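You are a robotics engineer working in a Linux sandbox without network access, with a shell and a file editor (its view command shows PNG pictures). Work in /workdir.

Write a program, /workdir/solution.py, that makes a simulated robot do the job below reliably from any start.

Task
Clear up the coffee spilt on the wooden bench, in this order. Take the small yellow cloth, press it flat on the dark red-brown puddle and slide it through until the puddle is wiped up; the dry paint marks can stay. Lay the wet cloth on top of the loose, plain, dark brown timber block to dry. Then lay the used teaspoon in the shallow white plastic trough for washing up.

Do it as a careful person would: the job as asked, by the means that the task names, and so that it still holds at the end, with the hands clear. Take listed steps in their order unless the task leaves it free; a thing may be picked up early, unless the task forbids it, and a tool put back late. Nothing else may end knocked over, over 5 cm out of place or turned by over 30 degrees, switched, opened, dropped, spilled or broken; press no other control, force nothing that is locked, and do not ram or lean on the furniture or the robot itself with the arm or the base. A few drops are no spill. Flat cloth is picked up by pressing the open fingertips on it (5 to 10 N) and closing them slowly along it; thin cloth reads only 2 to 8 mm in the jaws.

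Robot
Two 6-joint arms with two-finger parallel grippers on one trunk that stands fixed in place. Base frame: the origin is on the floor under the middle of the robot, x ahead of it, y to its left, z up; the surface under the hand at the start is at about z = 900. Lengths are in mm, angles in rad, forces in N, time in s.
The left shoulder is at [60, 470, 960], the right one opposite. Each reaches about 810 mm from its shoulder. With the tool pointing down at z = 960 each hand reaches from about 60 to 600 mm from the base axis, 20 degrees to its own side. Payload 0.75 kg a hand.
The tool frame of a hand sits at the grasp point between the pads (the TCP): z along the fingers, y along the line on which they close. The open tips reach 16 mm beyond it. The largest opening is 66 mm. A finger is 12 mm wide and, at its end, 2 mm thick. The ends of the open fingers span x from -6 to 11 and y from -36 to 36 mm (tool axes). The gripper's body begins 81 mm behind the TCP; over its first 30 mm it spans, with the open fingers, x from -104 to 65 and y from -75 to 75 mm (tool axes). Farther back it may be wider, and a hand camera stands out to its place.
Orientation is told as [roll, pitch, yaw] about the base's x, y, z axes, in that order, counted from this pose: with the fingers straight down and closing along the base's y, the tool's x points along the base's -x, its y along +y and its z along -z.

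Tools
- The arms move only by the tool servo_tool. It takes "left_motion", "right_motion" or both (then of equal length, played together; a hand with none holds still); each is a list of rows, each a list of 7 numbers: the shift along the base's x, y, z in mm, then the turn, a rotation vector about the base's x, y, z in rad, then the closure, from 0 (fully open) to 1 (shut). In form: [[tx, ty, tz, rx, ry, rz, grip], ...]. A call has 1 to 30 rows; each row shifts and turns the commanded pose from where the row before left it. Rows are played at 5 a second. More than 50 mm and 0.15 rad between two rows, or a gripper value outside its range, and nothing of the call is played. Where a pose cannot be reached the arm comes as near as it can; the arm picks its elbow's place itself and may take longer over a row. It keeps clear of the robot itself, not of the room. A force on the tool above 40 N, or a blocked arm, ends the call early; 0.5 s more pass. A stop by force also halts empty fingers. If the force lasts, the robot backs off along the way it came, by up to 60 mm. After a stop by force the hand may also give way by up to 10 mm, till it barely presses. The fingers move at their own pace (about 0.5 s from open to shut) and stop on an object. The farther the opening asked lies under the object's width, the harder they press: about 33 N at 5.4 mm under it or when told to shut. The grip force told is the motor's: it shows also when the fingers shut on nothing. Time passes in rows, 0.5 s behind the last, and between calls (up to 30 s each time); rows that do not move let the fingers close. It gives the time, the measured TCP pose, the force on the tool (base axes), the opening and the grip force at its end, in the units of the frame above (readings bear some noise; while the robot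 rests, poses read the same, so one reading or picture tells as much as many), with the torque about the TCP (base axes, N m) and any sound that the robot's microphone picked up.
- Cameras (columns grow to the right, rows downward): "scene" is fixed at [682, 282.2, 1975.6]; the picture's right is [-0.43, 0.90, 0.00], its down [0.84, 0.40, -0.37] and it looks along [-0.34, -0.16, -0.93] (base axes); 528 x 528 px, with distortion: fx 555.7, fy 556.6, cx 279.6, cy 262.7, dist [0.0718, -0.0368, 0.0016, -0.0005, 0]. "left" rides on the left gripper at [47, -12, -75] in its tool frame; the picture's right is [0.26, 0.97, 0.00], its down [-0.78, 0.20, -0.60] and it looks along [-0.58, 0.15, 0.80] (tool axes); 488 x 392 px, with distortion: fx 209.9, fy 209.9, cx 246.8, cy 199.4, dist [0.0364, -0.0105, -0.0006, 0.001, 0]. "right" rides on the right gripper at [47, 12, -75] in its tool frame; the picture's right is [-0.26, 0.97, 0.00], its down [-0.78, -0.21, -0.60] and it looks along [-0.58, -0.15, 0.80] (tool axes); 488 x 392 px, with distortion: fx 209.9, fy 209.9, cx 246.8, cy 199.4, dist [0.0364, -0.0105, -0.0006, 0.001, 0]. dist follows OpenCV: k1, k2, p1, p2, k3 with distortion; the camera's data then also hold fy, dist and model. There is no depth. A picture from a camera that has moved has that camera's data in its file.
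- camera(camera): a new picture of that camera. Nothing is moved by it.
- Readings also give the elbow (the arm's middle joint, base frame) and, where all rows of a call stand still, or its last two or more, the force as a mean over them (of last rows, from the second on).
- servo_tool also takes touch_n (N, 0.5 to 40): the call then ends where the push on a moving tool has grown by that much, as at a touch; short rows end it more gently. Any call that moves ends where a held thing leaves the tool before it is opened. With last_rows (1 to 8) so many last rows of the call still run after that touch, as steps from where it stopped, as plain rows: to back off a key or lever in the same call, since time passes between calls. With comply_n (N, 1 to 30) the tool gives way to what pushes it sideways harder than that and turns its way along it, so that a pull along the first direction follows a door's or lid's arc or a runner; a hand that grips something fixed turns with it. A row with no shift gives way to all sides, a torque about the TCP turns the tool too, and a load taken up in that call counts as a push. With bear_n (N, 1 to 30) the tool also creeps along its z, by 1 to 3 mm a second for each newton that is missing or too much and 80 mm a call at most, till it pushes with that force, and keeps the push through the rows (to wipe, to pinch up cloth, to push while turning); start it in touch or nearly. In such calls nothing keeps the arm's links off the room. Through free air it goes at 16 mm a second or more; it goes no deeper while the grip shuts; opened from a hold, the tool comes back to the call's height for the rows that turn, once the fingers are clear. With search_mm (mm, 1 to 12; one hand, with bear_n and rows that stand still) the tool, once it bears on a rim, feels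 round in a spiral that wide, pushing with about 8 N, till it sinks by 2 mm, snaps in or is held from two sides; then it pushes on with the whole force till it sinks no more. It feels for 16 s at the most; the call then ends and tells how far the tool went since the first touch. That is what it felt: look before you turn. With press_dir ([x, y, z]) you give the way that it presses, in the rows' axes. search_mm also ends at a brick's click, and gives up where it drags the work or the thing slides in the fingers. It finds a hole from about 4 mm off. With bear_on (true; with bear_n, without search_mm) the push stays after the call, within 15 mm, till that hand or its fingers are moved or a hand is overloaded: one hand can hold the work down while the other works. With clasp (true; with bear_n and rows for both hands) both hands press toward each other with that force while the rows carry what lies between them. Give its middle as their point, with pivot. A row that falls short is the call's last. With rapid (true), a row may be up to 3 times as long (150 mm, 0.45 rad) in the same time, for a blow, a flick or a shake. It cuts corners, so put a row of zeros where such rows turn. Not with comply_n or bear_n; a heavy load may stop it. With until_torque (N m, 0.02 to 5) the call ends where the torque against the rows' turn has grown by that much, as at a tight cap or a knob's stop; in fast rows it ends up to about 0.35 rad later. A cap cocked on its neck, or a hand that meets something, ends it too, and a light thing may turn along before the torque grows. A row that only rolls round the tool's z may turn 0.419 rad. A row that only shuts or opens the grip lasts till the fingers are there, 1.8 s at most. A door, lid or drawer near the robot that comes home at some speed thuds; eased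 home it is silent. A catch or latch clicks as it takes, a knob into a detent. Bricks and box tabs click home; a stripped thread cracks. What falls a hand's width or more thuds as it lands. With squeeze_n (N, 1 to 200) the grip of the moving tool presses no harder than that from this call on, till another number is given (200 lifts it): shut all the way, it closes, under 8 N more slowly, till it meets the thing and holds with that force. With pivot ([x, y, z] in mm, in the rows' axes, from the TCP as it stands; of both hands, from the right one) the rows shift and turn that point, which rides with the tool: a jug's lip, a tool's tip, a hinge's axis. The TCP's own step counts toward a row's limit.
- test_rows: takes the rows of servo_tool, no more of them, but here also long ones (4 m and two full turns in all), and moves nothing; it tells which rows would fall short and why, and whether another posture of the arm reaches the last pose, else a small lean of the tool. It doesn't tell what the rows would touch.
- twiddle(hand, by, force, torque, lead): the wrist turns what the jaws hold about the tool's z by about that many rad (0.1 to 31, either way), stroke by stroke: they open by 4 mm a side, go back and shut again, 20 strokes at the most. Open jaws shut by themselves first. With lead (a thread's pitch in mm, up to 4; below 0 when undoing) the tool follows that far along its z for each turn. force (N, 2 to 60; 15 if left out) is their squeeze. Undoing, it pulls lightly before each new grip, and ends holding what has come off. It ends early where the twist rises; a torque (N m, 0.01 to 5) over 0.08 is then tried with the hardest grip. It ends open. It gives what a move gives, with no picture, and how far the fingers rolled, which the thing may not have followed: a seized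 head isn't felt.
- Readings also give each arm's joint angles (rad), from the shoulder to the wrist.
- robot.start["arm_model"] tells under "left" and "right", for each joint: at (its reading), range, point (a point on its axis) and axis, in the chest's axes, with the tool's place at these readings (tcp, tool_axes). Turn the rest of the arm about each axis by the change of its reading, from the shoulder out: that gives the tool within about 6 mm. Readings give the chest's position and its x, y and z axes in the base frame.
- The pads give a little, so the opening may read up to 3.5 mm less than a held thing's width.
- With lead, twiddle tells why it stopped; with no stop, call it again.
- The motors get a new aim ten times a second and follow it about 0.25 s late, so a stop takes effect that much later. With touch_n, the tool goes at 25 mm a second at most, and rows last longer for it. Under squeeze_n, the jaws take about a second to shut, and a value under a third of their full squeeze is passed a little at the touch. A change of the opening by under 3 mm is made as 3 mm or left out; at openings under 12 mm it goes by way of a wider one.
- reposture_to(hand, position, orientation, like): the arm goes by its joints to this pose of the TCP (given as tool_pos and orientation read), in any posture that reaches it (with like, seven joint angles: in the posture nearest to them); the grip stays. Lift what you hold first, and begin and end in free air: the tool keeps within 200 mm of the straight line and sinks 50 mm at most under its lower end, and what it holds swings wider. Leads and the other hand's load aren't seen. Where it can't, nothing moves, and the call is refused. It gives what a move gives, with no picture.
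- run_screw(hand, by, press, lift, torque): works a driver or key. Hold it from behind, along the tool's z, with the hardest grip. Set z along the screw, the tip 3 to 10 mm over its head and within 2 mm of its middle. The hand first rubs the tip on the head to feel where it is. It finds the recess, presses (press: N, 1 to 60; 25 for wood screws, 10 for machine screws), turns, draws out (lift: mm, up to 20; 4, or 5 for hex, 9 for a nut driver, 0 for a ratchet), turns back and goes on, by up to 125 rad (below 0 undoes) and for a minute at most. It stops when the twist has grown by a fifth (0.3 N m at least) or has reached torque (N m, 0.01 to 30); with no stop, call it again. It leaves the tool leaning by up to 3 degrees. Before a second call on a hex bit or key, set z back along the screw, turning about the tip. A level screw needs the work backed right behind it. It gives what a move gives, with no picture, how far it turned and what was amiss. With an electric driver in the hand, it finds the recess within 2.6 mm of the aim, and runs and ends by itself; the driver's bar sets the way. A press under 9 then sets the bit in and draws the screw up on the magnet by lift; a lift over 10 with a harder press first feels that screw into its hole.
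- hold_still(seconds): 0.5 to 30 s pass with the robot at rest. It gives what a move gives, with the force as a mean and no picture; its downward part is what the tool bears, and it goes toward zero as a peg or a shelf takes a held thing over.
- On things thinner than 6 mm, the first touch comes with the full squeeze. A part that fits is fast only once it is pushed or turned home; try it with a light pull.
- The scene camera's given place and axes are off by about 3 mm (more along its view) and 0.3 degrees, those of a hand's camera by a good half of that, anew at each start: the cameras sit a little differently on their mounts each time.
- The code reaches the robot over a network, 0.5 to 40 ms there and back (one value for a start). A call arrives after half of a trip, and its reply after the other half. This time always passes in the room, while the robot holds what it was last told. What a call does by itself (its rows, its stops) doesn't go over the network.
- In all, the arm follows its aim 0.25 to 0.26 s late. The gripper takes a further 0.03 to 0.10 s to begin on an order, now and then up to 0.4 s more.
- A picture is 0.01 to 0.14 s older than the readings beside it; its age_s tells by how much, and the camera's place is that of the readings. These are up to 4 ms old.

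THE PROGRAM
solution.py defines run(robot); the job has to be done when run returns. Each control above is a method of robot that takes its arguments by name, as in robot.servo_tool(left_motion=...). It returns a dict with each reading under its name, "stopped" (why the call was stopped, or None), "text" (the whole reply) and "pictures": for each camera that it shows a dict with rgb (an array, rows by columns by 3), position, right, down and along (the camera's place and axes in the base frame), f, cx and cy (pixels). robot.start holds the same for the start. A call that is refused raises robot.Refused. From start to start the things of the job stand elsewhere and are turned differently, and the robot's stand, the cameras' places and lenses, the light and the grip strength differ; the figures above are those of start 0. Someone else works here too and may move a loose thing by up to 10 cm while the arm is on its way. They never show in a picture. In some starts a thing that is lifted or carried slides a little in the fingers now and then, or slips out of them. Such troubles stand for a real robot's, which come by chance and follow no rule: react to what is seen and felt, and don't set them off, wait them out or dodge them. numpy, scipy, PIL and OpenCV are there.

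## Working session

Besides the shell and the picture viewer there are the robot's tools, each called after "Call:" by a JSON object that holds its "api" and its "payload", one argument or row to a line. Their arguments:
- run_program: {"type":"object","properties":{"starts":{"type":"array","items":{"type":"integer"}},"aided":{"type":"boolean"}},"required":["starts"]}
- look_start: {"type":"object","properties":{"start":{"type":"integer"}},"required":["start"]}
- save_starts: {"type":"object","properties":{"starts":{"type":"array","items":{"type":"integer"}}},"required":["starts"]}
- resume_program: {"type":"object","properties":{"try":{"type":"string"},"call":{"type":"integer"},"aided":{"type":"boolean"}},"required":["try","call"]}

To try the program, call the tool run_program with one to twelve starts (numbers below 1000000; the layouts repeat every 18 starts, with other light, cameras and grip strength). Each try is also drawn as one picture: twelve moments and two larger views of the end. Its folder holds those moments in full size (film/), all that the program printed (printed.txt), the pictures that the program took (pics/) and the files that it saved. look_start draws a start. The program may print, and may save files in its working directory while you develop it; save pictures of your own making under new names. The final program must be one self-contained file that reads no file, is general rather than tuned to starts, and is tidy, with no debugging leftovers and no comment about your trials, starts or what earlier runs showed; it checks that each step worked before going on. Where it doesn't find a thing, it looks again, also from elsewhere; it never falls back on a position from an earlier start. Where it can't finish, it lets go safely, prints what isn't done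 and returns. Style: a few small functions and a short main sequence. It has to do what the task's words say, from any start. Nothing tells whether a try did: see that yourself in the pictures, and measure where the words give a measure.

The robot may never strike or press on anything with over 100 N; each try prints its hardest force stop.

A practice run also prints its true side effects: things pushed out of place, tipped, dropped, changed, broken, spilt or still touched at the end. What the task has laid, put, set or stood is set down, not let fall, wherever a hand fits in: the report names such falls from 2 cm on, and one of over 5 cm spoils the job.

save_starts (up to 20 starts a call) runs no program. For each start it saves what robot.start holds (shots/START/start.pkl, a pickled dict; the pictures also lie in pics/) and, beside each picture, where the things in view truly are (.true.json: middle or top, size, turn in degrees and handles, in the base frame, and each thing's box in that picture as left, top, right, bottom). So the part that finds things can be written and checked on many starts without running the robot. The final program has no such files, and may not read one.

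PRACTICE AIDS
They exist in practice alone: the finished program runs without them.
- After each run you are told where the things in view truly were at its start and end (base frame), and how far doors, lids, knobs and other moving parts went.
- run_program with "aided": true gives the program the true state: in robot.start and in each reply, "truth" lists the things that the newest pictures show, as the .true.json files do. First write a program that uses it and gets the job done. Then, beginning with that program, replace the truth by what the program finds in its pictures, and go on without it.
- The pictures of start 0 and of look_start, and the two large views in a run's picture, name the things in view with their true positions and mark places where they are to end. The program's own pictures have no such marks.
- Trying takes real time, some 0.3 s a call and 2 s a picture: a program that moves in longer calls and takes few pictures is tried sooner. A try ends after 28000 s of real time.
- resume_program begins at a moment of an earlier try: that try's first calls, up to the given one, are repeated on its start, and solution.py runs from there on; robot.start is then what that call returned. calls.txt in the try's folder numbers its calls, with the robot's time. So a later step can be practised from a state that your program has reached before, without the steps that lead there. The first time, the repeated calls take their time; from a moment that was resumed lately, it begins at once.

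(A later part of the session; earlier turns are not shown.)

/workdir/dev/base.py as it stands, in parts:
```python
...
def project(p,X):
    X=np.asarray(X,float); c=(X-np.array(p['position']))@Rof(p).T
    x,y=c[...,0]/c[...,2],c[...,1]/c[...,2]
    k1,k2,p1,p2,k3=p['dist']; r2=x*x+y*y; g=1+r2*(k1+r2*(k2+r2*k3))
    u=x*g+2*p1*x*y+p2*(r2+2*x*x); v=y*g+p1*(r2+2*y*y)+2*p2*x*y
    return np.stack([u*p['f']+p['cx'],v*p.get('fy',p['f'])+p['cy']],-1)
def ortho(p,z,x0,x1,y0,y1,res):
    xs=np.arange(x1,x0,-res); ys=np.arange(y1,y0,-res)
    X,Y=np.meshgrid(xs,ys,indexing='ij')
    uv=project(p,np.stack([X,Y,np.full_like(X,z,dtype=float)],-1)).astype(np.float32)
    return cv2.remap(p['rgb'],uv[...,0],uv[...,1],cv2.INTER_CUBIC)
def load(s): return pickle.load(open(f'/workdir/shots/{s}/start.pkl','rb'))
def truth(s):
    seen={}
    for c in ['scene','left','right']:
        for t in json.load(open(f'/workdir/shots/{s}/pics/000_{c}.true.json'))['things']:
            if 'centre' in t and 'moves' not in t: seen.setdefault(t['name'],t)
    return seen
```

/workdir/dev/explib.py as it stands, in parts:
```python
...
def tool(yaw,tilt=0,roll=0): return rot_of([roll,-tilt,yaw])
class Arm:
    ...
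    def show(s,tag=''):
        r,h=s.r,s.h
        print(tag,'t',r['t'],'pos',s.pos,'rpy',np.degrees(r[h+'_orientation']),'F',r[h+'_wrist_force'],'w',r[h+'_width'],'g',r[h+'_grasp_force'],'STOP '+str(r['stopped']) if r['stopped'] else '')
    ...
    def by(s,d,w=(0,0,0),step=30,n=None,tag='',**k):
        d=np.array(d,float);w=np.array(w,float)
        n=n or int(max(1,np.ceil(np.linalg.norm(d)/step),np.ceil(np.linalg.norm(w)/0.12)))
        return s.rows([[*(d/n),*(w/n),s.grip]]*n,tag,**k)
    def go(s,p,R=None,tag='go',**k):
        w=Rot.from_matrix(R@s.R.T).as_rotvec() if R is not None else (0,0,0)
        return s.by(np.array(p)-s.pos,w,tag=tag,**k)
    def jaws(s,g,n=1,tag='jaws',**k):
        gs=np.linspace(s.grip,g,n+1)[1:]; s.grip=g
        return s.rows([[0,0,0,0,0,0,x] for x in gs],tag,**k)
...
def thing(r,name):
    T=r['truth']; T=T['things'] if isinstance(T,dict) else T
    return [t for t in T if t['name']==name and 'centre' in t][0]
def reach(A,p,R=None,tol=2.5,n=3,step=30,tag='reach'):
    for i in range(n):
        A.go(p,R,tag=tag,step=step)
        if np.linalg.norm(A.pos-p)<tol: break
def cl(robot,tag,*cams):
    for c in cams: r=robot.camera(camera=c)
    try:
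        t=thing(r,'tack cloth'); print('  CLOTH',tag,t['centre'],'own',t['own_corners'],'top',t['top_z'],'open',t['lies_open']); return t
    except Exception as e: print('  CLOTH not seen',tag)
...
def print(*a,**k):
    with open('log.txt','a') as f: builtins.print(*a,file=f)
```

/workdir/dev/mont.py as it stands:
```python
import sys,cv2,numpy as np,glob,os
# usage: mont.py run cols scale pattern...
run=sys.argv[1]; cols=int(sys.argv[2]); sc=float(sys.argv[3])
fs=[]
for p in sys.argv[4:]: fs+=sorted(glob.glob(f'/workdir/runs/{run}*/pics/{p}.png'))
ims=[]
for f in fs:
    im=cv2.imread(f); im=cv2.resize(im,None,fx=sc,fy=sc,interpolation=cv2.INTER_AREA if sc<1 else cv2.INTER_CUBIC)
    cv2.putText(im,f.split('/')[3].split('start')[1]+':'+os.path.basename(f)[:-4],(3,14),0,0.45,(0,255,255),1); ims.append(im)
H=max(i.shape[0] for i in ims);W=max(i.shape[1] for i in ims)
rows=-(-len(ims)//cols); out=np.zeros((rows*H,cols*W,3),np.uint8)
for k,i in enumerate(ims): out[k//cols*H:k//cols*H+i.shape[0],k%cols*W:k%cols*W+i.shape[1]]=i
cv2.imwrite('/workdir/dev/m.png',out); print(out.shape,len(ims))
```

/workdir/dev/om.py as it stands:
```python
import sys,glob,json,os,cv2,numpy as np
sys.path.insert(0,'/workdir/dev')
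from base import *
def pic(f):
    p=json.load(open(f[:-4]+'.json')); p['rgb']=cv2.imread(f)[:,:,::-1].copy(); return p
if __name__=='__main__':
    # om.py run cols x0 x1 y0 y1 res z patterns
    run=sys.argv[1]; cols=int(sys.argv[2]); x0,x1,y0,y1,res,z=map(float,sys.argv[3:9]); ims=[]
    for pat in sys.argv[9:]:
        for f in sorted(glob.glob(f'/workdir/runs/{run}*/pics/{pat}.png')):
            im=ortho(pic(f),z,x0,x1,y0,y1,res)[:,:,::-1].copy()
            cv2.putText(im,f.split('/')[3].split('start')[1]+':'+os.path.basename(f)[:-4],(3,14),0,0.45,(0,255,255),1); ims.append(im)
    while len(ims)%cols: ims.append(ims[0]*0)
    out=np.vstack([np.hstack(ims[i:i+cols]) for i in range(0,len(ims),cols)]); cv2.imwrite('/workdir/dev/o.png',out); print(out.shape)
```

Call:
{"api": "resume_program", "payload": {
  "try": "003_start5",
  "call": 16,
  "aided": true
}}

```text
start 5: the program ran to its end; ended at 135 s after 49 calls; force stops 0; side effects: tack cloth is still touched; picture: runs/006_start5/film.png
truly, at the start (base frame, mm): tack cloth middle [721.0, 122.0, 902.0], its own corners [[766.0, 164.0, 901.0], [762.0, 166.0, 902.0], [762.0, 163.0, 903.0], [765.0, 162.0, 904.0]], 28% lying open; dark timber offcut middle [451.0, 357.0, 922.0], turned 149.0 degrees; teaspoon middle [388.0, -11.0, 907.0], turned 171.0 degrees; paste trough top [359.0, -217.0, 904.0], turned 18.0 degrees; paste trough middle [359.0, -217.0, 925.0], turned 18.0 degrees; green cordless driver chuck middle [540.0, -25.0, 932.0], turned to 0.0 degrees (shut 0.0, open 360.0); green cordless driver middle [604.0, -128.0, 932.0], turned 90.0 degrees; green cordless driver trigger middle [595.0, -120.0, 932.0], slid to -0.0 (shut 0.0, open 9.0)
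truly, at the end (base frame, mm): tack cloth middle [500.0, 399.0, 1055.0], its own corners [[457.0, 418.0, 1003.0], [488.0, 412.0, 1041.0], [504.0, 421.0, 1047.0], [525.0, 429.0, 1058.0]], 13% lying open; dark timber offcut middle [451.0, 357.0, 922.0], turned 149.0 degrees; teaspoon middle [388.0, -11.0, 907.0], turned 171.0 degrees; paste trough top [359.0, -217.0, 904.0], turned 18.0 degrees; paste trough middle [359.0, -217.0, 925.0], turned 18.0 degrees; green cordless driver chuck middle [540.0, -25.0, 932.0], turned to 0.0 degrees (shut 0.0, open 360.0); cordless heat gun middle [579.0, 730.0, 932.0], turned 90.0 degrees; green cordless driver middle [604.0, -128.0, 932.0], turned 90.0 degrees; green cordless driver trigger middle [595.0, -120.0, 932.0], slid to -0.0 (shut 0.0, open 9.0); filled door panel middle [840.0, 435.0, 909.0], turned -90.0 degrees; left brass screw middle [870.0, 200.0, 956.0], slid to 0.0 (shut 0.0, open 25.0)
truly, parts that move: green cordless driver chuck turns from 0 (shut) to 360 (open) degrees: 0 at the start, 0 to 0 on the way, 0 at the end; green cordless driver trigger slides from 0 (shut) to 9 (open) mm: -0 at the start, -0 to -0 on the way, -0 at the end; battery release latch turns from 0 (shut) to 13 (open) degrees: -0 at the start, -0 to -0 on the way, -0 at the end; second brass screw slides from 0 (shut) to 25 (open) mm: 0 at the start, 0 to 0 on the way, 0 at the end; third brass screw slides from 0 (shut) to 25 (open) mm: 0 at the start, 0 to 0 on the way, 0 at the end; left brass screw slides from 0 (shut) to 25 (open) mm: 0 at the start, 0 to 0 on the way, 0 at the end; rusty screw slides from 0 (shut) to 25 (open) mm: 25 at the start, 25 to 25 on the way, 25 at the end
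```

```bash
cd /workdir; grep CLOTH runs/006*/log.txt | cut -c1-170; python3 dev/om.py '006_start' 5 290 520 50 250 0.7 900 '0[1-9]*_scene' '0[1-9]*_left'
```

```text
  CLOTH up [455.0, 125.0, 1034.0] own [[463.0, 169.0, 1031.0], [459.0, 162.0, 1037.0], [463.0, 159.0, 1036.0], [466.0, 154.0, 1034.0]] top 1079.0 open 0.13
  CLOTH park [508.0, 405.0, 1045.0] own [[515.0, 449.0, 1040.0], [512.0, 442.0, 1047.0], [515.0, 439.0, 1045.0], [519.0, 435.0, 1043.0]] top 1090.0 open 0.13
  CLOTH stroke [355.0, 148.0, 913.0] own [[355.0, 191.0, 909.0], [353.0, 183.0, 906.0], [350.0, 180.0, 908.0], [359.0, 175.0, 910.0]] top 942.0 open 0.12
  CLOTH up [462.0, 115.0, 1021.0] own [[470.0, 162.0, 1016.0], [459.0, 145.0, 1013.0], [471.0, 146.0, 1030.0], [478.0, 141.0, 1029.0]] top 1064.0 open 0.12
  CLOTH park [507.0, 406.0, 1043.0] own [[515.0, 452.0, 1038.0], [504.0, 436.0, 1035.0], [516.0, 437.0, 1051.0], [523.0, 432.0, 1049.0]] top 1087.0 open 0.12
  CLOTH up [461.0, 113.0, 1020.0] own [[459.0, 157.0, 959.0], [452.0, 133.0, 1001.0], [470.0, 143.0, 1016.0], [483.0, 140.0, 1032.0]] top 1063.0 open 0.13
  CLOTH park [506.0, 403.0, 1046.0] own [[505.0, 447.0, 985.0], [496.0, 424.0, 1027.0], [515.0, 434.0, 1041.0], [528.0, 431.0, 1057.0]] top 1089.0 open 0.13
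  CLOTH up [458.0, 106.0, 1024.0] own [[416.0, 124.0, 970.0], [446.0, 118.0, 1010.0], [462.0, 129.0, 1016.0], [483.0, 136.0, 1027.0]] top 1063.0 open 0.13
  CLOTH park [500.0, 398.0, 1048.0] own [[457.0, 418.0, 997.0], [488.0, 410.0, 1035.0], [504.0, 420.0, 1041.0], [525.0, 428.0, 1051.0]] top 1089.0 open 0.13
  CLOTH wait [500.0, 399.0, 1055.0] own [[457.0, 418.0, 1003.0], [488.0, 412.0, 1041.0], [504.0, 421.0, 1047.0], [525.0, 429.0, 1058.0]] top 1095.0 open 0.13
(658, 1430, 3)
```

View /workdir/dev/o.png

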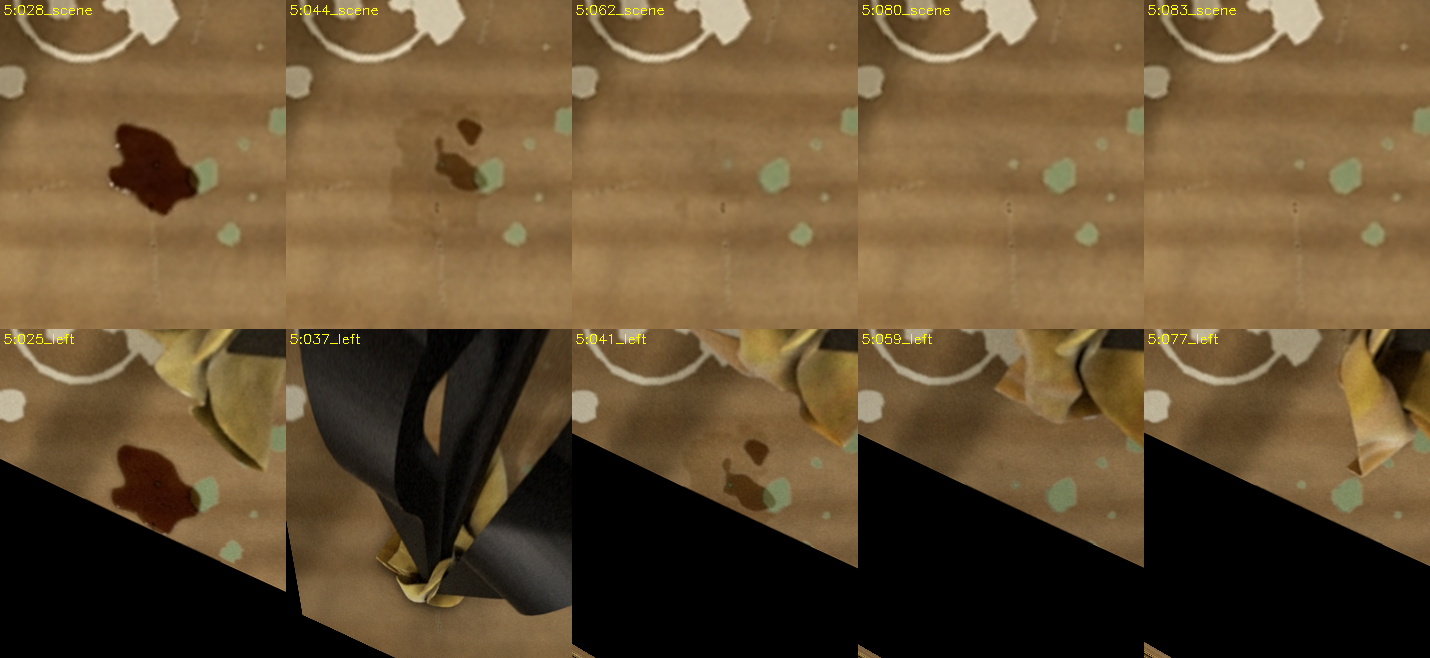

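```bash
cd /workdir; tail -5 runs/006_start5/calls.txt; cat > dev/e5.py <<'EOF'
def sp(robot,tag,*cams):
    for c in cams: r=robot.camera(camera=c)
    try:
        t=thing(r,'teaspoon'); print('  SPOON',tag,t); return t
    except Exception as e: print('  SPOON not seen',tag)
def run(robot):
    L=Arm(robot,'left'); A=Arm(robot,'right'); Z=np.array([0,0,1.]); L.show()
    B=np.array([451,357,945.]); yaw=np.radians(-31); R=tool(yaw); u=np.array([np.cos(yaw),np.sin(yaw),0])
    reach(L,B-u*5+Z*115,R,tol=4); cl(robot,'over','left','scene')
    reach(L,B-u*5+Z*28,R,step=10,tol=4); cl(robot,'down','left')
    L.jaws(0.3,n=6); cl(robot,'open','left')
    L.by([0,0,100],step=12); cl(robot,'lifted','left')
    L.go(np.array([253,700,1150.]),tool(0.87)); cl(robot,'park','scene')
    t=sp(robot,'start','right'); h=np.array(t['handles'][0]); h[2]=900
    yaw=np.radians(t['yaw']-180); 
    A.grip=0.4
    reach(A,h+[-60,-20,60],tool(yaw+0.9,0.7),tol=4,n=2); sp(robot,'side','right')
    R=tool(yaw,np.radians(12)); tip=R@np.array([3,0,16.])
    reach(A,h-tip+Z*80,R,tol=3); sp(robot,'hover','right')
    reach(A,h-tip+Z*25,R,tol=3,step=12); sp(robot,'low','right')
    A.by([0,0,-20],step=5); A.by([0,0,0],n=6,bear_n=2,press_dir=[0,0,-1]); sp(robot,'touch','right')
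    A.jaws(1,n=4); A.by([0,0,0]); sp(robot,'shut','right')
    A.by([0,0,100],step=12); sp(robot,'lifted','right','scene')
    T=np.array([359,-217,904.]); R=tool(np.radians(18),np.radians(12)); u=np.array([np.cos(0.314),np.sin(0.314),0])
    reach(A,T+u*20+Z*100,R,tol=4); sp(robot,'over','right','scene')
    reach(A,T+u*20+Z*30,R,tol=4,step=10); A.by([0,0,-10],step=5); A.by([0,0,0],n=6,bear_n=2,press_dir=[0,0,-1]); sp(robot,'down','right')
    A.jaws(0.55,n=3); sp(robot,'open','right'); A.by([0,0,110],step=15); sp(robot,'up','right')
    A.go(np.array([253,-700,1150.]),tool(-0.87)); sp(robot,'park','scene')
EOF
cat dev/explib.py dev/e5.py > solution.py
```

```text
61 101.4 s camera
62 104.1 s servo_tool
63 104.1 s camera
64 134.7 s hold_still
65 134.7 s camera
```

Call:
{"api": "resume_program", "payload": {
  "try": "006_start5",
  "call": 63,
  "aided": true
}}

```text
start 5: the program ran to its end; ended at 151 s after 48 calls; force stops 0; side effects: none; picture: runs/007_start5/film.png
truly, at the start (base frame, mm): tack cloth middle [721.0, 122.0, 902.0], its own corners [[766.0, 164.0, 901.0], [762.0, 166.0, 902.0], [762.0, 163.0, 903.0], [765.0, 162.0, 904.0]], 28% lying open; dark timber offcut middle [451.0, 357.0, 922.0], turned 149.0 degrees; teaspoon middle [388.0, -11.0, 907.0], turned 171.0 degrees; paste trough top [359.0, -217.0, 904.0], turned 18.0 degrees; paste trough middle [359.0, -217.0, 925.0], turned 18.0 degrees; green cordless driver chuck middle [540.0, -25.0, 932.0], turned to 0.0 degrees (shut 0.0, open 360.0); green cordless driver middle [604.0, -128.0, 932.0], turned 90.0 degrees; green cordless driver trigger middle [595.0, -120.0, 932.0], slid to -0.0 (shut 0.0, open 9.0)
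truly, at the end (base frame, mm): tack cloth middle [440.0, 345.0, 957.0], its own corners [[397.0, 358.0, 948.0], [435.0, 366.0, 946.0], [447.0, 375.0, 945.0], [476.0, 377.0, 950.0]], 16% lying open; dark timber offcut middle [451.0, 357.0, 922.0], turned 149.0 degrees; teaspoon middle [359.0, -212.0, 911.0], turned 178.0 degrees; paste trough top [359.0, -217.0, 904.0], turned 18.0 degrees; cordless heat gun middle [579.0, 730.0, 932.0], turned 90.0 degrees
truly, parts that move: green cordless driver chuck turns from 0 (shut) to 360 (open) degrees: 0 at the start, 0 to 0 on the way, 0 at the end; green cordless driver trigger slides from 0 (shut) to 9 (open) mm: -0 at the start, -0 to -0 on the way, -0 at the end; battery release latch turns from 0 (shut) to 13 (open) degrees: -0 at the start, -0 to -0 on the way, -0 at the end; second brass screw slides from 0 (shut) to 25 (open) mm: 0 at the start, 0 to 0 on the way, 0 at the end; third brass screw slides from 0 (shut) to 25 (open) mm: 0 at the start, 0 to 0 on the way, 0 at the end; left brass screw slides from 0 (shut) to 25 (open) mm: 0 at the start, 0 to 0 on the way, 0 at the end; rusty screw slides from 0 (shut) to 25 (open) mm: 25 at the start, 25 to 25 on the way, 25 at the end; battery release latch turns from 0 (shut) to 13 (open) degrees: -0 at the start, -0 to -0 on the way, -0 at the end
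```

```bash
cd /workdir; cut -c1-200 runs/007*/log.txt | sed "s/'name': 'teaspoon', //; s/'size': [^]]*], //; s/'box.*//"; python3 dev/mont.py '007_start' 5 0.62 '[01][1-9]*_left' '10*_left' '[01][1-9]*_right' '10*_right'
```

```text
 t 104.1 pos [ 501.4  405.3 1076.9] rpy [ -1.3   1.4 -40.4] F [-2.9, 0.1, -8.9] w 3.5 g 29.1 
reach t 105.3 pos [ 448.5  362.9 1065.4] rpy [  0.6  -0.1 -31.2] F [17.4, -3.6, 6.6] w 3.5 g 29.2 
reach t 106.0 pos [ 446.1  360.7 1061.5] rpy [  0.4   0.3 -30.8] F [15.1, -4.3, 6.3] w 3.5 g 29.1 
  CLOTH over [447.0, 354.0, 1033.0] own [[402.0, 367.0, 980.0], [433.0, 365.0, 1019.0], [447.0, 376.0, 1026.0], [466.0, 388.0, 1037.0]] top 1074.0 open 0.14
reach t 108.3 pos [442.9 358.7 983. ] rpy [  0.2  -1.3 -30.9] F [5.3, -1.9, 5.7] w 3.5 g 28.9 
reach t 109.3 pos [444.2 359.6 973.3] rpy [ -0.2  -0.3 -31.1] F [-12.9, 2.7, -3.7] w 3.5 g 29.2 
  CLOTH down [444.0, 350.0, 958.0] own [[400.0, 363.0, 946.0], [433.0, 361.0, 946.0], [443.0, 372.0, 946.0], [469.0, 382.0, 946.0]] top 985.0 open 0.15
jaws t 111.4 pos [445.3 359.6 972.6] rpy [ -0.2  -0.2 -31.1] F [-6.9, 1.4, -1.6] w 46.0 g 0.1 
  CLOTH open [440.0, 344.0, 957.0] own [[397.0, 358.0, 949.0], [435.0, 366.0, 946.0], [447.0, 375.0, 945.0], [475.0, 376.0, 951.0]] top 982.0 open 0.16
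 t 113.7 pos [ 448.3  358.7 1060.4] rpy [ -0.6   1.2 -31.2] F [-1.7, 0.6, -8.1] w 46.0 g 0.1 
  CLOTH lifted [440.0, 345.0, 957.0] own [[397.0, 358.0, 948.0], [435.0, 366.0, 946.0], [447.0, 375.0, 945.0], [476.0, 377.0, 950.0]] top 981.0 open 0.16
go t 117.1 pos [ 252.9  699.8 1163.5] rpy [ 0.7 -1.4 49.7] F [-6.3, -8.9, -10.9] w 46.0 g 0.0 
  CLOTH park [440.0, 345.0, 957.0] own [[397.0, 358.0, 948.0], [435.0, 366.0, 946.0], [447.0, 375.0, 945.0], [476.0, 377.0, 950.0]] top 981.0 open 0.16
  SPOON start {'centre': [388.0, -11.0, 907.0], 'yaw': 171.0, 'tilt': 0, 'foot_top_z': [900.0, 914.0], 'handles': [[407.0, -14.0, 907.0]]}
reach t 119.4 pos [343.9 -35.4 950.8] rpy [  0.9 -38.4  42.5] F [6.1, 13.7, -0.3] w 40.0 g 0.1 
reach t 120.1 pos [348.  -36.6 953. ] rpy [ -0.4 -39.4  42.9] F [3.1, 0.6, -8.2] w 40.0 g 0.0 
  SPOON side {'centre': [388.0, -11.0, 907.0], 'yaw': 171.0, 'tilt': 0, 'foot_top_z': [900.0, 914.0], 'handles': [[407.0, -14.0, 907.0]]}
reach t 122.5 pos [ 406.3  -11.8 1013. ] rpy [ -0.4 -14.8  -8.5] F [-7.4, -13.4, -3.5] w 40.0 g 0.0 
reach t 123.2 pos [407.3 -12.  978.1] rpy [ -1.6 -11.2  -8.9] F [15.9, 25.1, 4.7] w 40.0 g 0.2 
reach t 124.1 pos [406.4 -13.9 994.3] rpy [ -0.3 -11.5  -9.2] F [5.2, 8.2, -2.5] w 40.0 g 0.1 
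  SPOON hover {'centre': [388.0, -11.0, 907.0], 'yaw': 171.0, 'tilt': 0, 'foot_top_z': [900.0, 914.0], 'handles': [[407.0, -14.0, 907.0]]}
reach t 125.7 pos [405.8 -16.3 942.9] rpy [ -0.2 -11.7  -8.7] F [17.4, 27.7, 2.8] w 40.0 g 0.0 
  SPOON low {'centre': [388.0, -11.0, 907.0], 'yaw': 171.0, 'tilt': 0, 'foot_top_z': [900.0, 914.0], 'handles': [[407.0, -14.0, 907.0]]}
 t 127.0 pos [406.5 -17.9 922.3] rpy [ -0.1 -11.9  -9.2] F [18.2, 26.0, 2.9] w 40.0 g 0.1 
 t 128.7 pos [406.5 -17.3 918. ] rpy [  0.4 -12.2  -9.2] F [14.7, 21.7, 5.9] w 39.8 g 0.1 
  SPOON touch {'centre': [388.0, -11.0, 907.0], 'yaw': 171.0, 'tilt': 0, 'foot_top_z': [900.0, 914.0], 'handles': [[407.0, -14.0, 907.0]]}
jaws t 130.3 pos [406.6 -16.5 917.6] rpy [  0.8 -12.3  -9.2] F [11.4, 19.1, 2.1] w 6.0 g 29.3 
 t 131.0 pos [406.6 -16.5 917.6] rpy [  0.8 -12.3  -9.2] F [11.9, 16.6, 1.8] w 6.0 g 29.1 
  SPOON shut {'centre': [387.0, -18.0, 907.0], 'yaw': 171.0, 'tilt': 11, 'foot_top_z': [897.0, 918.0], 'handles': [[406.0, -21.0, 907.0]]}
 t 133.3 pos [ 406.1  -15.2 1027.3] rpy [  2.1 -12.6  -9.4] F [-5.0, -7.8, -0.2] w 1.6 g 28.8 
  SPOON lifted {'centre': [385.0, -16.0, 1014.0], 'yaw': 163.0, 'tilt': 87, 'foot_top_z': [999.0, 1030.0], 'handles': [[404.0, -22.0, 1014.0]]}
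reach t 135.6 pos [ 380.7 -208.5  996.5] rpy [  0.  -10.7  17.8] F [11.3, 11.4, 2.8] w 1.6 g 28.8 
reach t 136.3 pos [ 378.5 -211.8 1004.6] rpy [  0.1 -11.9  17.8] F [12.9, 10.4, 3.4] w 1.6 g 28.9 
  SPOON over {'centre': [358.0, -221.0, 992.0], 'yaw': -170.0, 'tilt': 86, 'foot_top_z': [975.0, 1010.0], 'handles': [[377.0, -217.0, 992.0]]}
reach t 138.5 pos [ 375.2 -213.9  948.3] rpy [  0.7 -13.8  18.1] F [1.8, 0.7, 5.6] w 1.6 g 28.9 
reach t 139.4 pos [ 375.4 -213.6  930.7] rpy [ -0.1 -11.6  18. ] F [-10.6, -9.5, -1.3] w 1.6 g 29.2 
reach t 140.1 pos [ 377.4 -210.4  933.2] rpy [ -0.1 -11.8  18. ] F [-9.7, -9.5, -2.6] w 1.6 g 28.8 
 t 141.0 pos [ 380.  -208.2  928.4] rpy [  0.  -12.1  18. ] F [0.4, 0.8, 6.3] w 1.6 g 29.2 
 t 142.7 pos [ 379.9 -208.3  927.3] rpy [  0.1 -12.2  18. ] F [1.7, 2.1, 6.5] w 1.6 g 28.6 
  SPOON down {'centre': [360.0, -217.0, 916.0], 'yaw': -169.0, 'tilt': 85, 'foot_top_z': [897.0, 934.0], 'handles': [[379.0, -213.0, 915.0]]}
jaws t 144.3 pos [ 380.  -208.1  926.4] rpy [  0.1 -12.3  18. ] F [2.4, 1.6, 6.0] w 29.9 g 0.0 
  SPOON open {'centre': [359.0, -212.0, 911.0], 'yaw': 178.0, 'tilt': 0, 'foot_top_z': [904.0, 918.0], 'handles': [[379.0, -213.0, 911.0]]}
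 t 146.4 pos [ 381.1 -207.9 1019.3] rpy [ -0.9 -10.4  18. ] F [-0.6, 0.9, -8.6] w 29.9 g 0.0 
  SPOON up {'centre': [359.0, -212.0, 911.0], 'yaw': 178.0, 'tilt': 0, 'foot_top_z': [904.0, 918.0], 'handles': [[379.0, -213.0, 911.0]]}
go t 150.5 pos [ 253.5 -697.2 1165.7] rpy [  1.1  -1.8 -49.6] F [-6.3, 8.6, -11.3] w 29.9 g 0.1 
  SPOON park {'centre': [359.0, -212.0, 911.0], 'yaw': 178.0, 'tilt': 0, 'foot_top_z': [904.0, 918.0], 'handles': [[379.0, -213.0, 911.0]]}
(729, 1515, 3) 15
```

View /workdir/dev/m.png

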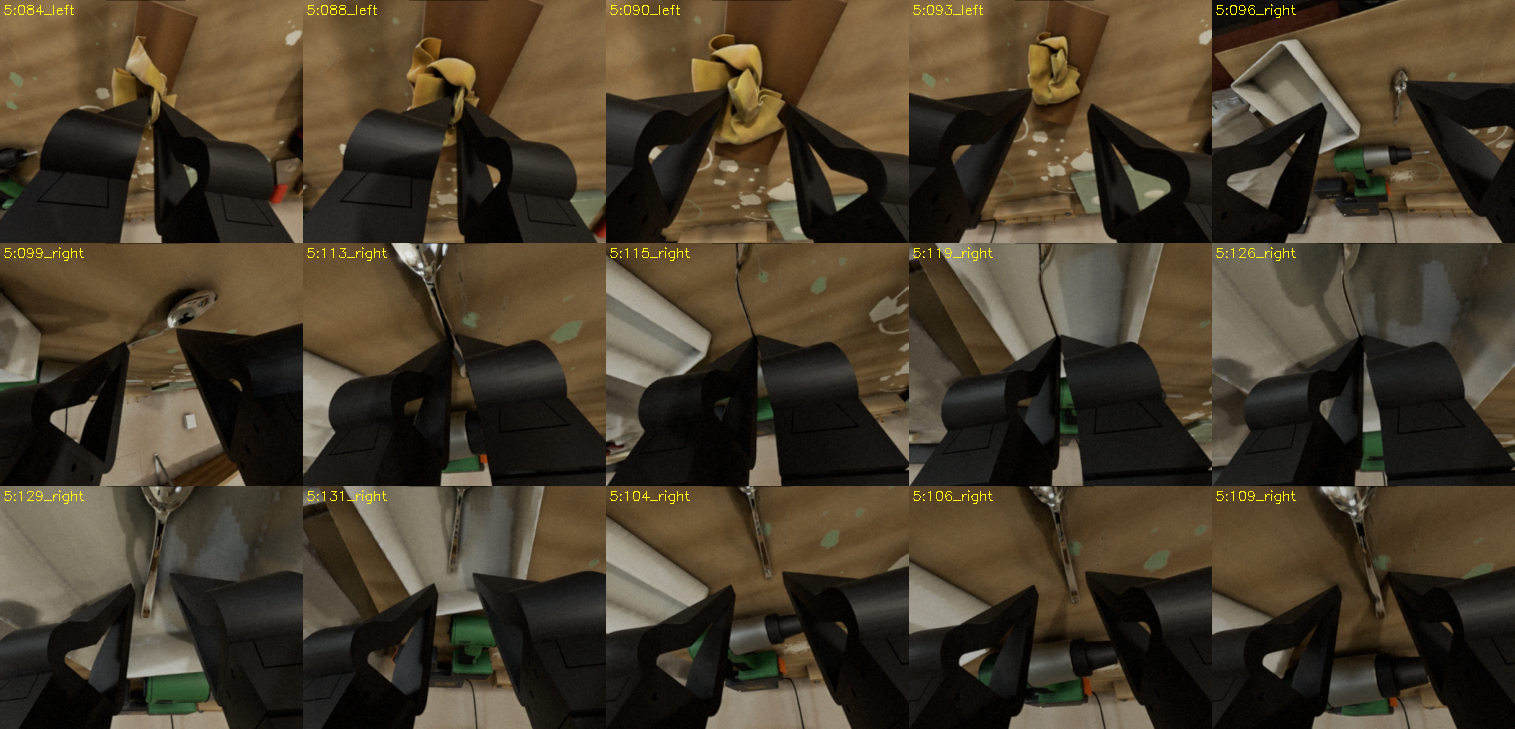

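Call:
{"api": "save_starts", "payload": {
  "starts": [18,19,20,21,22,23,24,25,26,27,28,29,30,31,32,33,34,35,36,37]
}}

```text
shots/18: start.pkl, pics/000_scene.true.json, pics/000_right.true.json, pics/000_left.true.json
shots/19: start.pkl, pics/000_scene.true.json, pics/000_right.true.json, pics/000_left.true.json
shots/20: start.pkl, pics/000_scene.true.json, pics/000_right.true.json, pics/000_left.true.json
shots/21: start.pkl, pics/000_scene.true.json, pics/000_right.true.json, pics/000_left.true.json
shots/22: start.pkl, pics/000_scene.true.json, pics/000_right.true.json, pics/000_left.true.json
shots/23: start.pkl, pics/000_scene.true.json, pics/000_right.true.json, pics/000_left.true.json
shots/24: start.pkl, pics/000_scene.true.json, pics/000_right.true.json, pics/000_left.true.json
shots/25: start.pkl, pics/000_scene.true.json, pics/000_right.true.json, pics/000_left.true.json
shots/26: start.pkl, pics/000_scene.true.json, pics/000_right.true.json, pics/000_left.true.json
shots/27: start.pkl, pics/000_scene.true.json, pics/000_right.true.json, pics/000_left.true.json
shots/28: start.pkl, pics/000_scene.true.json, pics/000_right.true.json, pics/000_left.true.json
shots/29: start.pkl, pics/000_scene.true.json, pics/000_right.true.json, pics/000_left.true.json
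shots/30: start.pkl, pics/000_scene.true.json, pics/000_right.true.json, pics/000_left.true.json
shots/31: start.pkl, pics/000_scene.true.json, pics/000_right.true.json, pics/000_left.true.json
shots/32: start.pkl, pics/000_scene.true.json, pics/000_right.true.json, pics/000_left.true.json
shots/33: start.pkl, pics/000_scene.true.json, pics/000_right.true.json, pics/000_left.true.json
shots/34: start.pkl, pics/000_scene.true.json, pics/000_right.true.json, pics/000_left.true.json
shots/35: start.pkl, pics/000_scene.true.json, pics/000_right.true.json, pics/000_left.true.json
shots/36: start.pkl, pics/000_scene.true.json, pics/000_right.true.json, pics/000_left.true.json
shots/37: start.pkl, pics/000_scene.true.json, pics/000_right.true.json, pics/000_left.true.json
```

Call:
{"api": "save_starts", "payload": {
  "starts": [38,39,40,41,42,43,44,45,46,47,48,49,50,51,52,53,54,55,56,57]
}}

```text
shots/38: start.pkl, pics/000_scene.true.json, pics/000_right.true.json, pics/000_left.true.json
shots/39: start.pkl, pics/000_scene.true.json, pics/000_right.true.json, pics/000_left.true.json
shots/40: start.pkl, pics/000_scene.true.json, pics/000_right.true.json, pics/000_left.true.json
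shots/41: start.pkl, pics/000_scene.true.json, pics/000_right.true.json, pics/000_left.true.json
shots/42: start.pkl, pics/000_scene.true.json, pics/000_right.true.json, pics/000_left.true.json
shots/43: start.pkl, pics/000_scene.true.json, pics/000_right.true.json, pics/000_left.true.json
shots/44: start.pkl, pics/000_scene.true.json, pics/000_right.true.json, pics/000_left.true.json
shots/45: start.pkl, pics/000_scene.true.json, pics/000_right.true.json, pics/000_left.true.json
shots/46: start.pkl, pics/000_scene.true.json, pics/000_right.true.json, pics/000_left.true.json
shots/47: start.pkl, pics/000_scene.true.json, pics/000_right.true.json, pics/000_left.true.json
shots/48: start.pkl, pics/000_scene.true.json, pics/000_right.true.json, pics/000_left.true.json
shots/49: start.pkl, pics/000_scene.true.json, pics/000_right.true.json, pics/000_left.true.json
shots/50: start.pkl, pics/000_scene.true.json, pics/000_right.true.json, pics/000_left.true.json
shots/51: start.pkl, pics/000_scene.true.json, pics/000_right.true.json, pics/000_left.true.json
shots/52: start.pkl, pics/000_scene.true.json, pics/000_right.true.json, pics/000_left.true.json
shots/53: start.pkl, pics/000_scene.true.json, pics/000_right.true.json, pics/000_left.true.json
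shots/54: start.pkl, pics/000_scene.true.json, pics/000_right.true.json, pics/000_left.true.json
shots/55: start.pkl, pics/000_scene.true.json, pics/000_right.true.json, pics/000_left.true.json
shots/56: start.pkl, pics/000_scene.true.json, pics/000_right.true.json, pics/000_left.true.json
shots/57: start.pkl, pics/000_scene.true.json, pics/000_right.true.json, pics/000_left.true.json
```

Call:
{"api": "save_starts", "payload": {
  "starts": [58,59,60,61,62,63,64,65,66,67,68,69,70,71,72,73,74,75,76,77]
}}

```text
shots/58: start.pkl, pics/000_scene.true.json, pics/000_right.true.json, pics/000_left.true.json
shots/59: start.pkl, pics/000_scene.true.json, pics/000_right.true.json, pics/000_left.true.json
shots/60: start.pkl, pics/000_scene.true.json, pics/000_right.true.json, pics/000_left.true.json
shots/61: start.pkl, pics/000_scene.true.json, pics/000_right.true.json, pics/000_left.true.json
shots/62: start.pkl, pics/000_scene.true.json, pics/000_right.true.json, pics/000_left.true.json
shots/63: start.pkl, pics/000_scene.true.json, pics/000_right.true.json, pics/000_left.true.json
shots/64: start.pkl, pics/000_scene.true.json, pics/000_right.true.json, pics/000_left.true.json
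shots/65: start.pkl, pics/000_scene.true.json, pics/000_right.true.json, pics/000_left.true.json
shots/66: start.pkl, pics/000_scene.true.json, pics/000_right.true.json, pics/000_left.true.json
shots/67: start.pkl, pics/000_scene.true.json, pics/000_right.true.json, pics/000_left.true.json
shots/68: start.pkl, pics/000_scene.true.json, pics/000_right.true.json, pics/000_left.true.json
shots/69: start.pkl, pics/000_scene.true.json, pics/000_right.true.json, pics/000_left.true.json
shots/70: start.pkl, pics/000_scene.true.json, pics/000_right.true.json, pics/000_left.true.json
shots/71: start.pkl, pics/000_scene.true.json, pics/000_right.true.json, pics/000_left.true.json
shots/72: start.pkl, pics/000_scene.true.json, pics/000_right.true.json, pics/000_left.true.json
shots/73: start.pkl, pics/000_scene.true.json, pics/000_right.true.json, pics/000_left.true.json
shots/74: start.pkl, pics/000_scene.true.json, pics/000_right.true.json, pics/000_left.true.json
shots/75: start.pkl, pics/000_scene.true.json, pics/000_right.true.json, pics/000_left.true.json
shots/76: start.pkl, pics/000_scene.true.json, pics/000_right.true.json, pics/000_left.true.json
shots/77: start.pkl, pics/000_scene.true.json, pics/000_right.true.json, pics/000_left.true.json
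```

```bash
cd /workdir/dev; cat > stats.py <<'EOF'
from base import *
np.set_printoptions(precision=2,suppress=True,linewidth=200)
def samp(p,pts):
    uv=project(p,pts); h,w=p['rgb'].shape[:2]
    ok=(uv[:,0]>0)&(uv[:,0]<w-1)&(uv[:,1]>0)&(uv[:,1]<h-1)
    uv=np.round(uv[ok]).astype(int); return p['rgb'][uv[:,1],uv[:,0]].astype(float)
def feat(c):
    l=np.log(c+4); return np.stack([l[...,1],l[...,0]-l[...,1],l[...,2]-l[...,1]],-1)
def patch(c,yaw,a,b,z):
    g=np.mgrid[-1:1:15j,-1:1:15j].reshape(2,-1).T*[a,b]; y=np.radians(yaw)
    return np.c_[c[0]+g[:,0]*np.cos(y)-g[:,1]*np.sin(y),c[1]+g[:,0]*np.sin(y)+g[:,1]*np.cos(y),np.full(len(g),z)]
out={}
for s in range(78):
    d=load(s); t=truth(s); t0=truth(s%18); p=d['pictures']['scene']
    if s>=18:
        for n in ['tack cloth','teaspoon','dark timber offcut','paste trough']:
            if n in t and n in t0 and np.linalg.norm(np.subtract(t[n]['centre'],t0[n]['centre']))>3: print('differs',s,n,t[n]['centre'],t0[n]['centre'])
    g=np.mgrid[240:760:8,-200:560:8].reshape(2,-1).T
    f=feat(samp(p,np.c_[g,np.full(len(g),900)])); w=np.median(f,0)
    out.setdefault('wood',[]).append(w)
    c=t['tack cloth']['centre']; b=t['dark timber offcut']
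    for n,pts in [('cloth',patch(c,0,35,35,905)),('block',patch(b['centre'],b['yaw'],70,28,945)),('puddle',patch([400,c[1]+26],0,10,10,900)),('shadowwood',patch([330,c[1]+100],0,10,10,900))]:
        out.setdefault(n,[]).append(np.median(feat(samp(p,pts)),0)-w)
    if 'paste trough' in t: b=t['paste trough']; out.setdefault('trough',[]).append(np.median(feat(samp(p,patch(b['centre'],b['yaw'],100,60,925))),0)-w)
    out.setdefault('cam',[]).append([*p['position'],p['f']])
for n,v in out.items(): print(n,*np.percentile(v,[0,5,50,95,100],axis=0).T)
EOF
python3 stats.py
```

```text
wood [4.38 4.46 4.62 4.81 5.01] [0.14 0.16 0.22 0.27 0.31] [-0.51 -0.48 -0.41 -0.32 -0.32]
cloth [-0.02  0.05  0.13  0.28  0.35] [-0.04 -0.04 -0.01  0.    0.01] [-0.43 -0.38 -0.33 -0.27 -0.26]
block [-1.14 -0.49 -0.38 -0.18 -0.14] [0.06 0.08 0.14 0.19 0.2 ] [-0.27 -0.2  -0.07  0.06  0.09]
puddle [-2.05 -1.86 -1.69 -1.55 -1.39] [0.67 0.7  0.77 0.85 0.96] [-0.81 -0.78 -0.57 -0.36 -0.23]
shadowwood [-1.9  -1.68  0.14  0.26  0.28] [-0.07 -0.05 -0.02  0.09  0.17] [-0.28 -0.17  0.04  0.1   0.12]
trough [0.16 0.18 0.29 0.44 0.5 ] [-0.19 -0.19 -0.17 -0.15 -0.14] [0.17 0.2  0.26 0.3  0.31]
cam [ 21.6  182.13 609.6  798.22 864.3 ] [-401.3  -288.14   34.2   301.38  486.6 ] [1836.9  1871.57 1981.05 2290.88 2328.2 ] [391.7  403.94 494.05 705.53 734.1 ]
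```

```bash
cd /workdir/dev; cat > fm.py <<'EOF'
from base import *
import sys
rows=[]
for s in map(int,sys.argv[1:]):
    p=load(s)['pictures']['scene']
    im=ortho(p,905,170,830,-330,600,2.0).astype(np.float32)
    l=np.log(cv2.GaussianBlur(im,(0,0),0.8)+4); f=np.stack([l[...,1],l[...,0]-l[...,1],l[...,2]-l[...,1]],-1)
    w=np.median(f[im.sum(-1)>60],0); f-=w
    g=lambda x,k: cv2.applyColorMap(np.clip(128+x*k,0,255).astype(np.uint8),cv2.COLORMAP_TURBO)
    rows.append(np.hstack([im[:,:,::-1].astype(np.uint8),g(f[...,1],500),g(f[...,2],300)]))
cv2.imwrite('o.png',np.vstack(rows))
EOF
python3 fm.py 4 8 31
```

```text
(no output)
```

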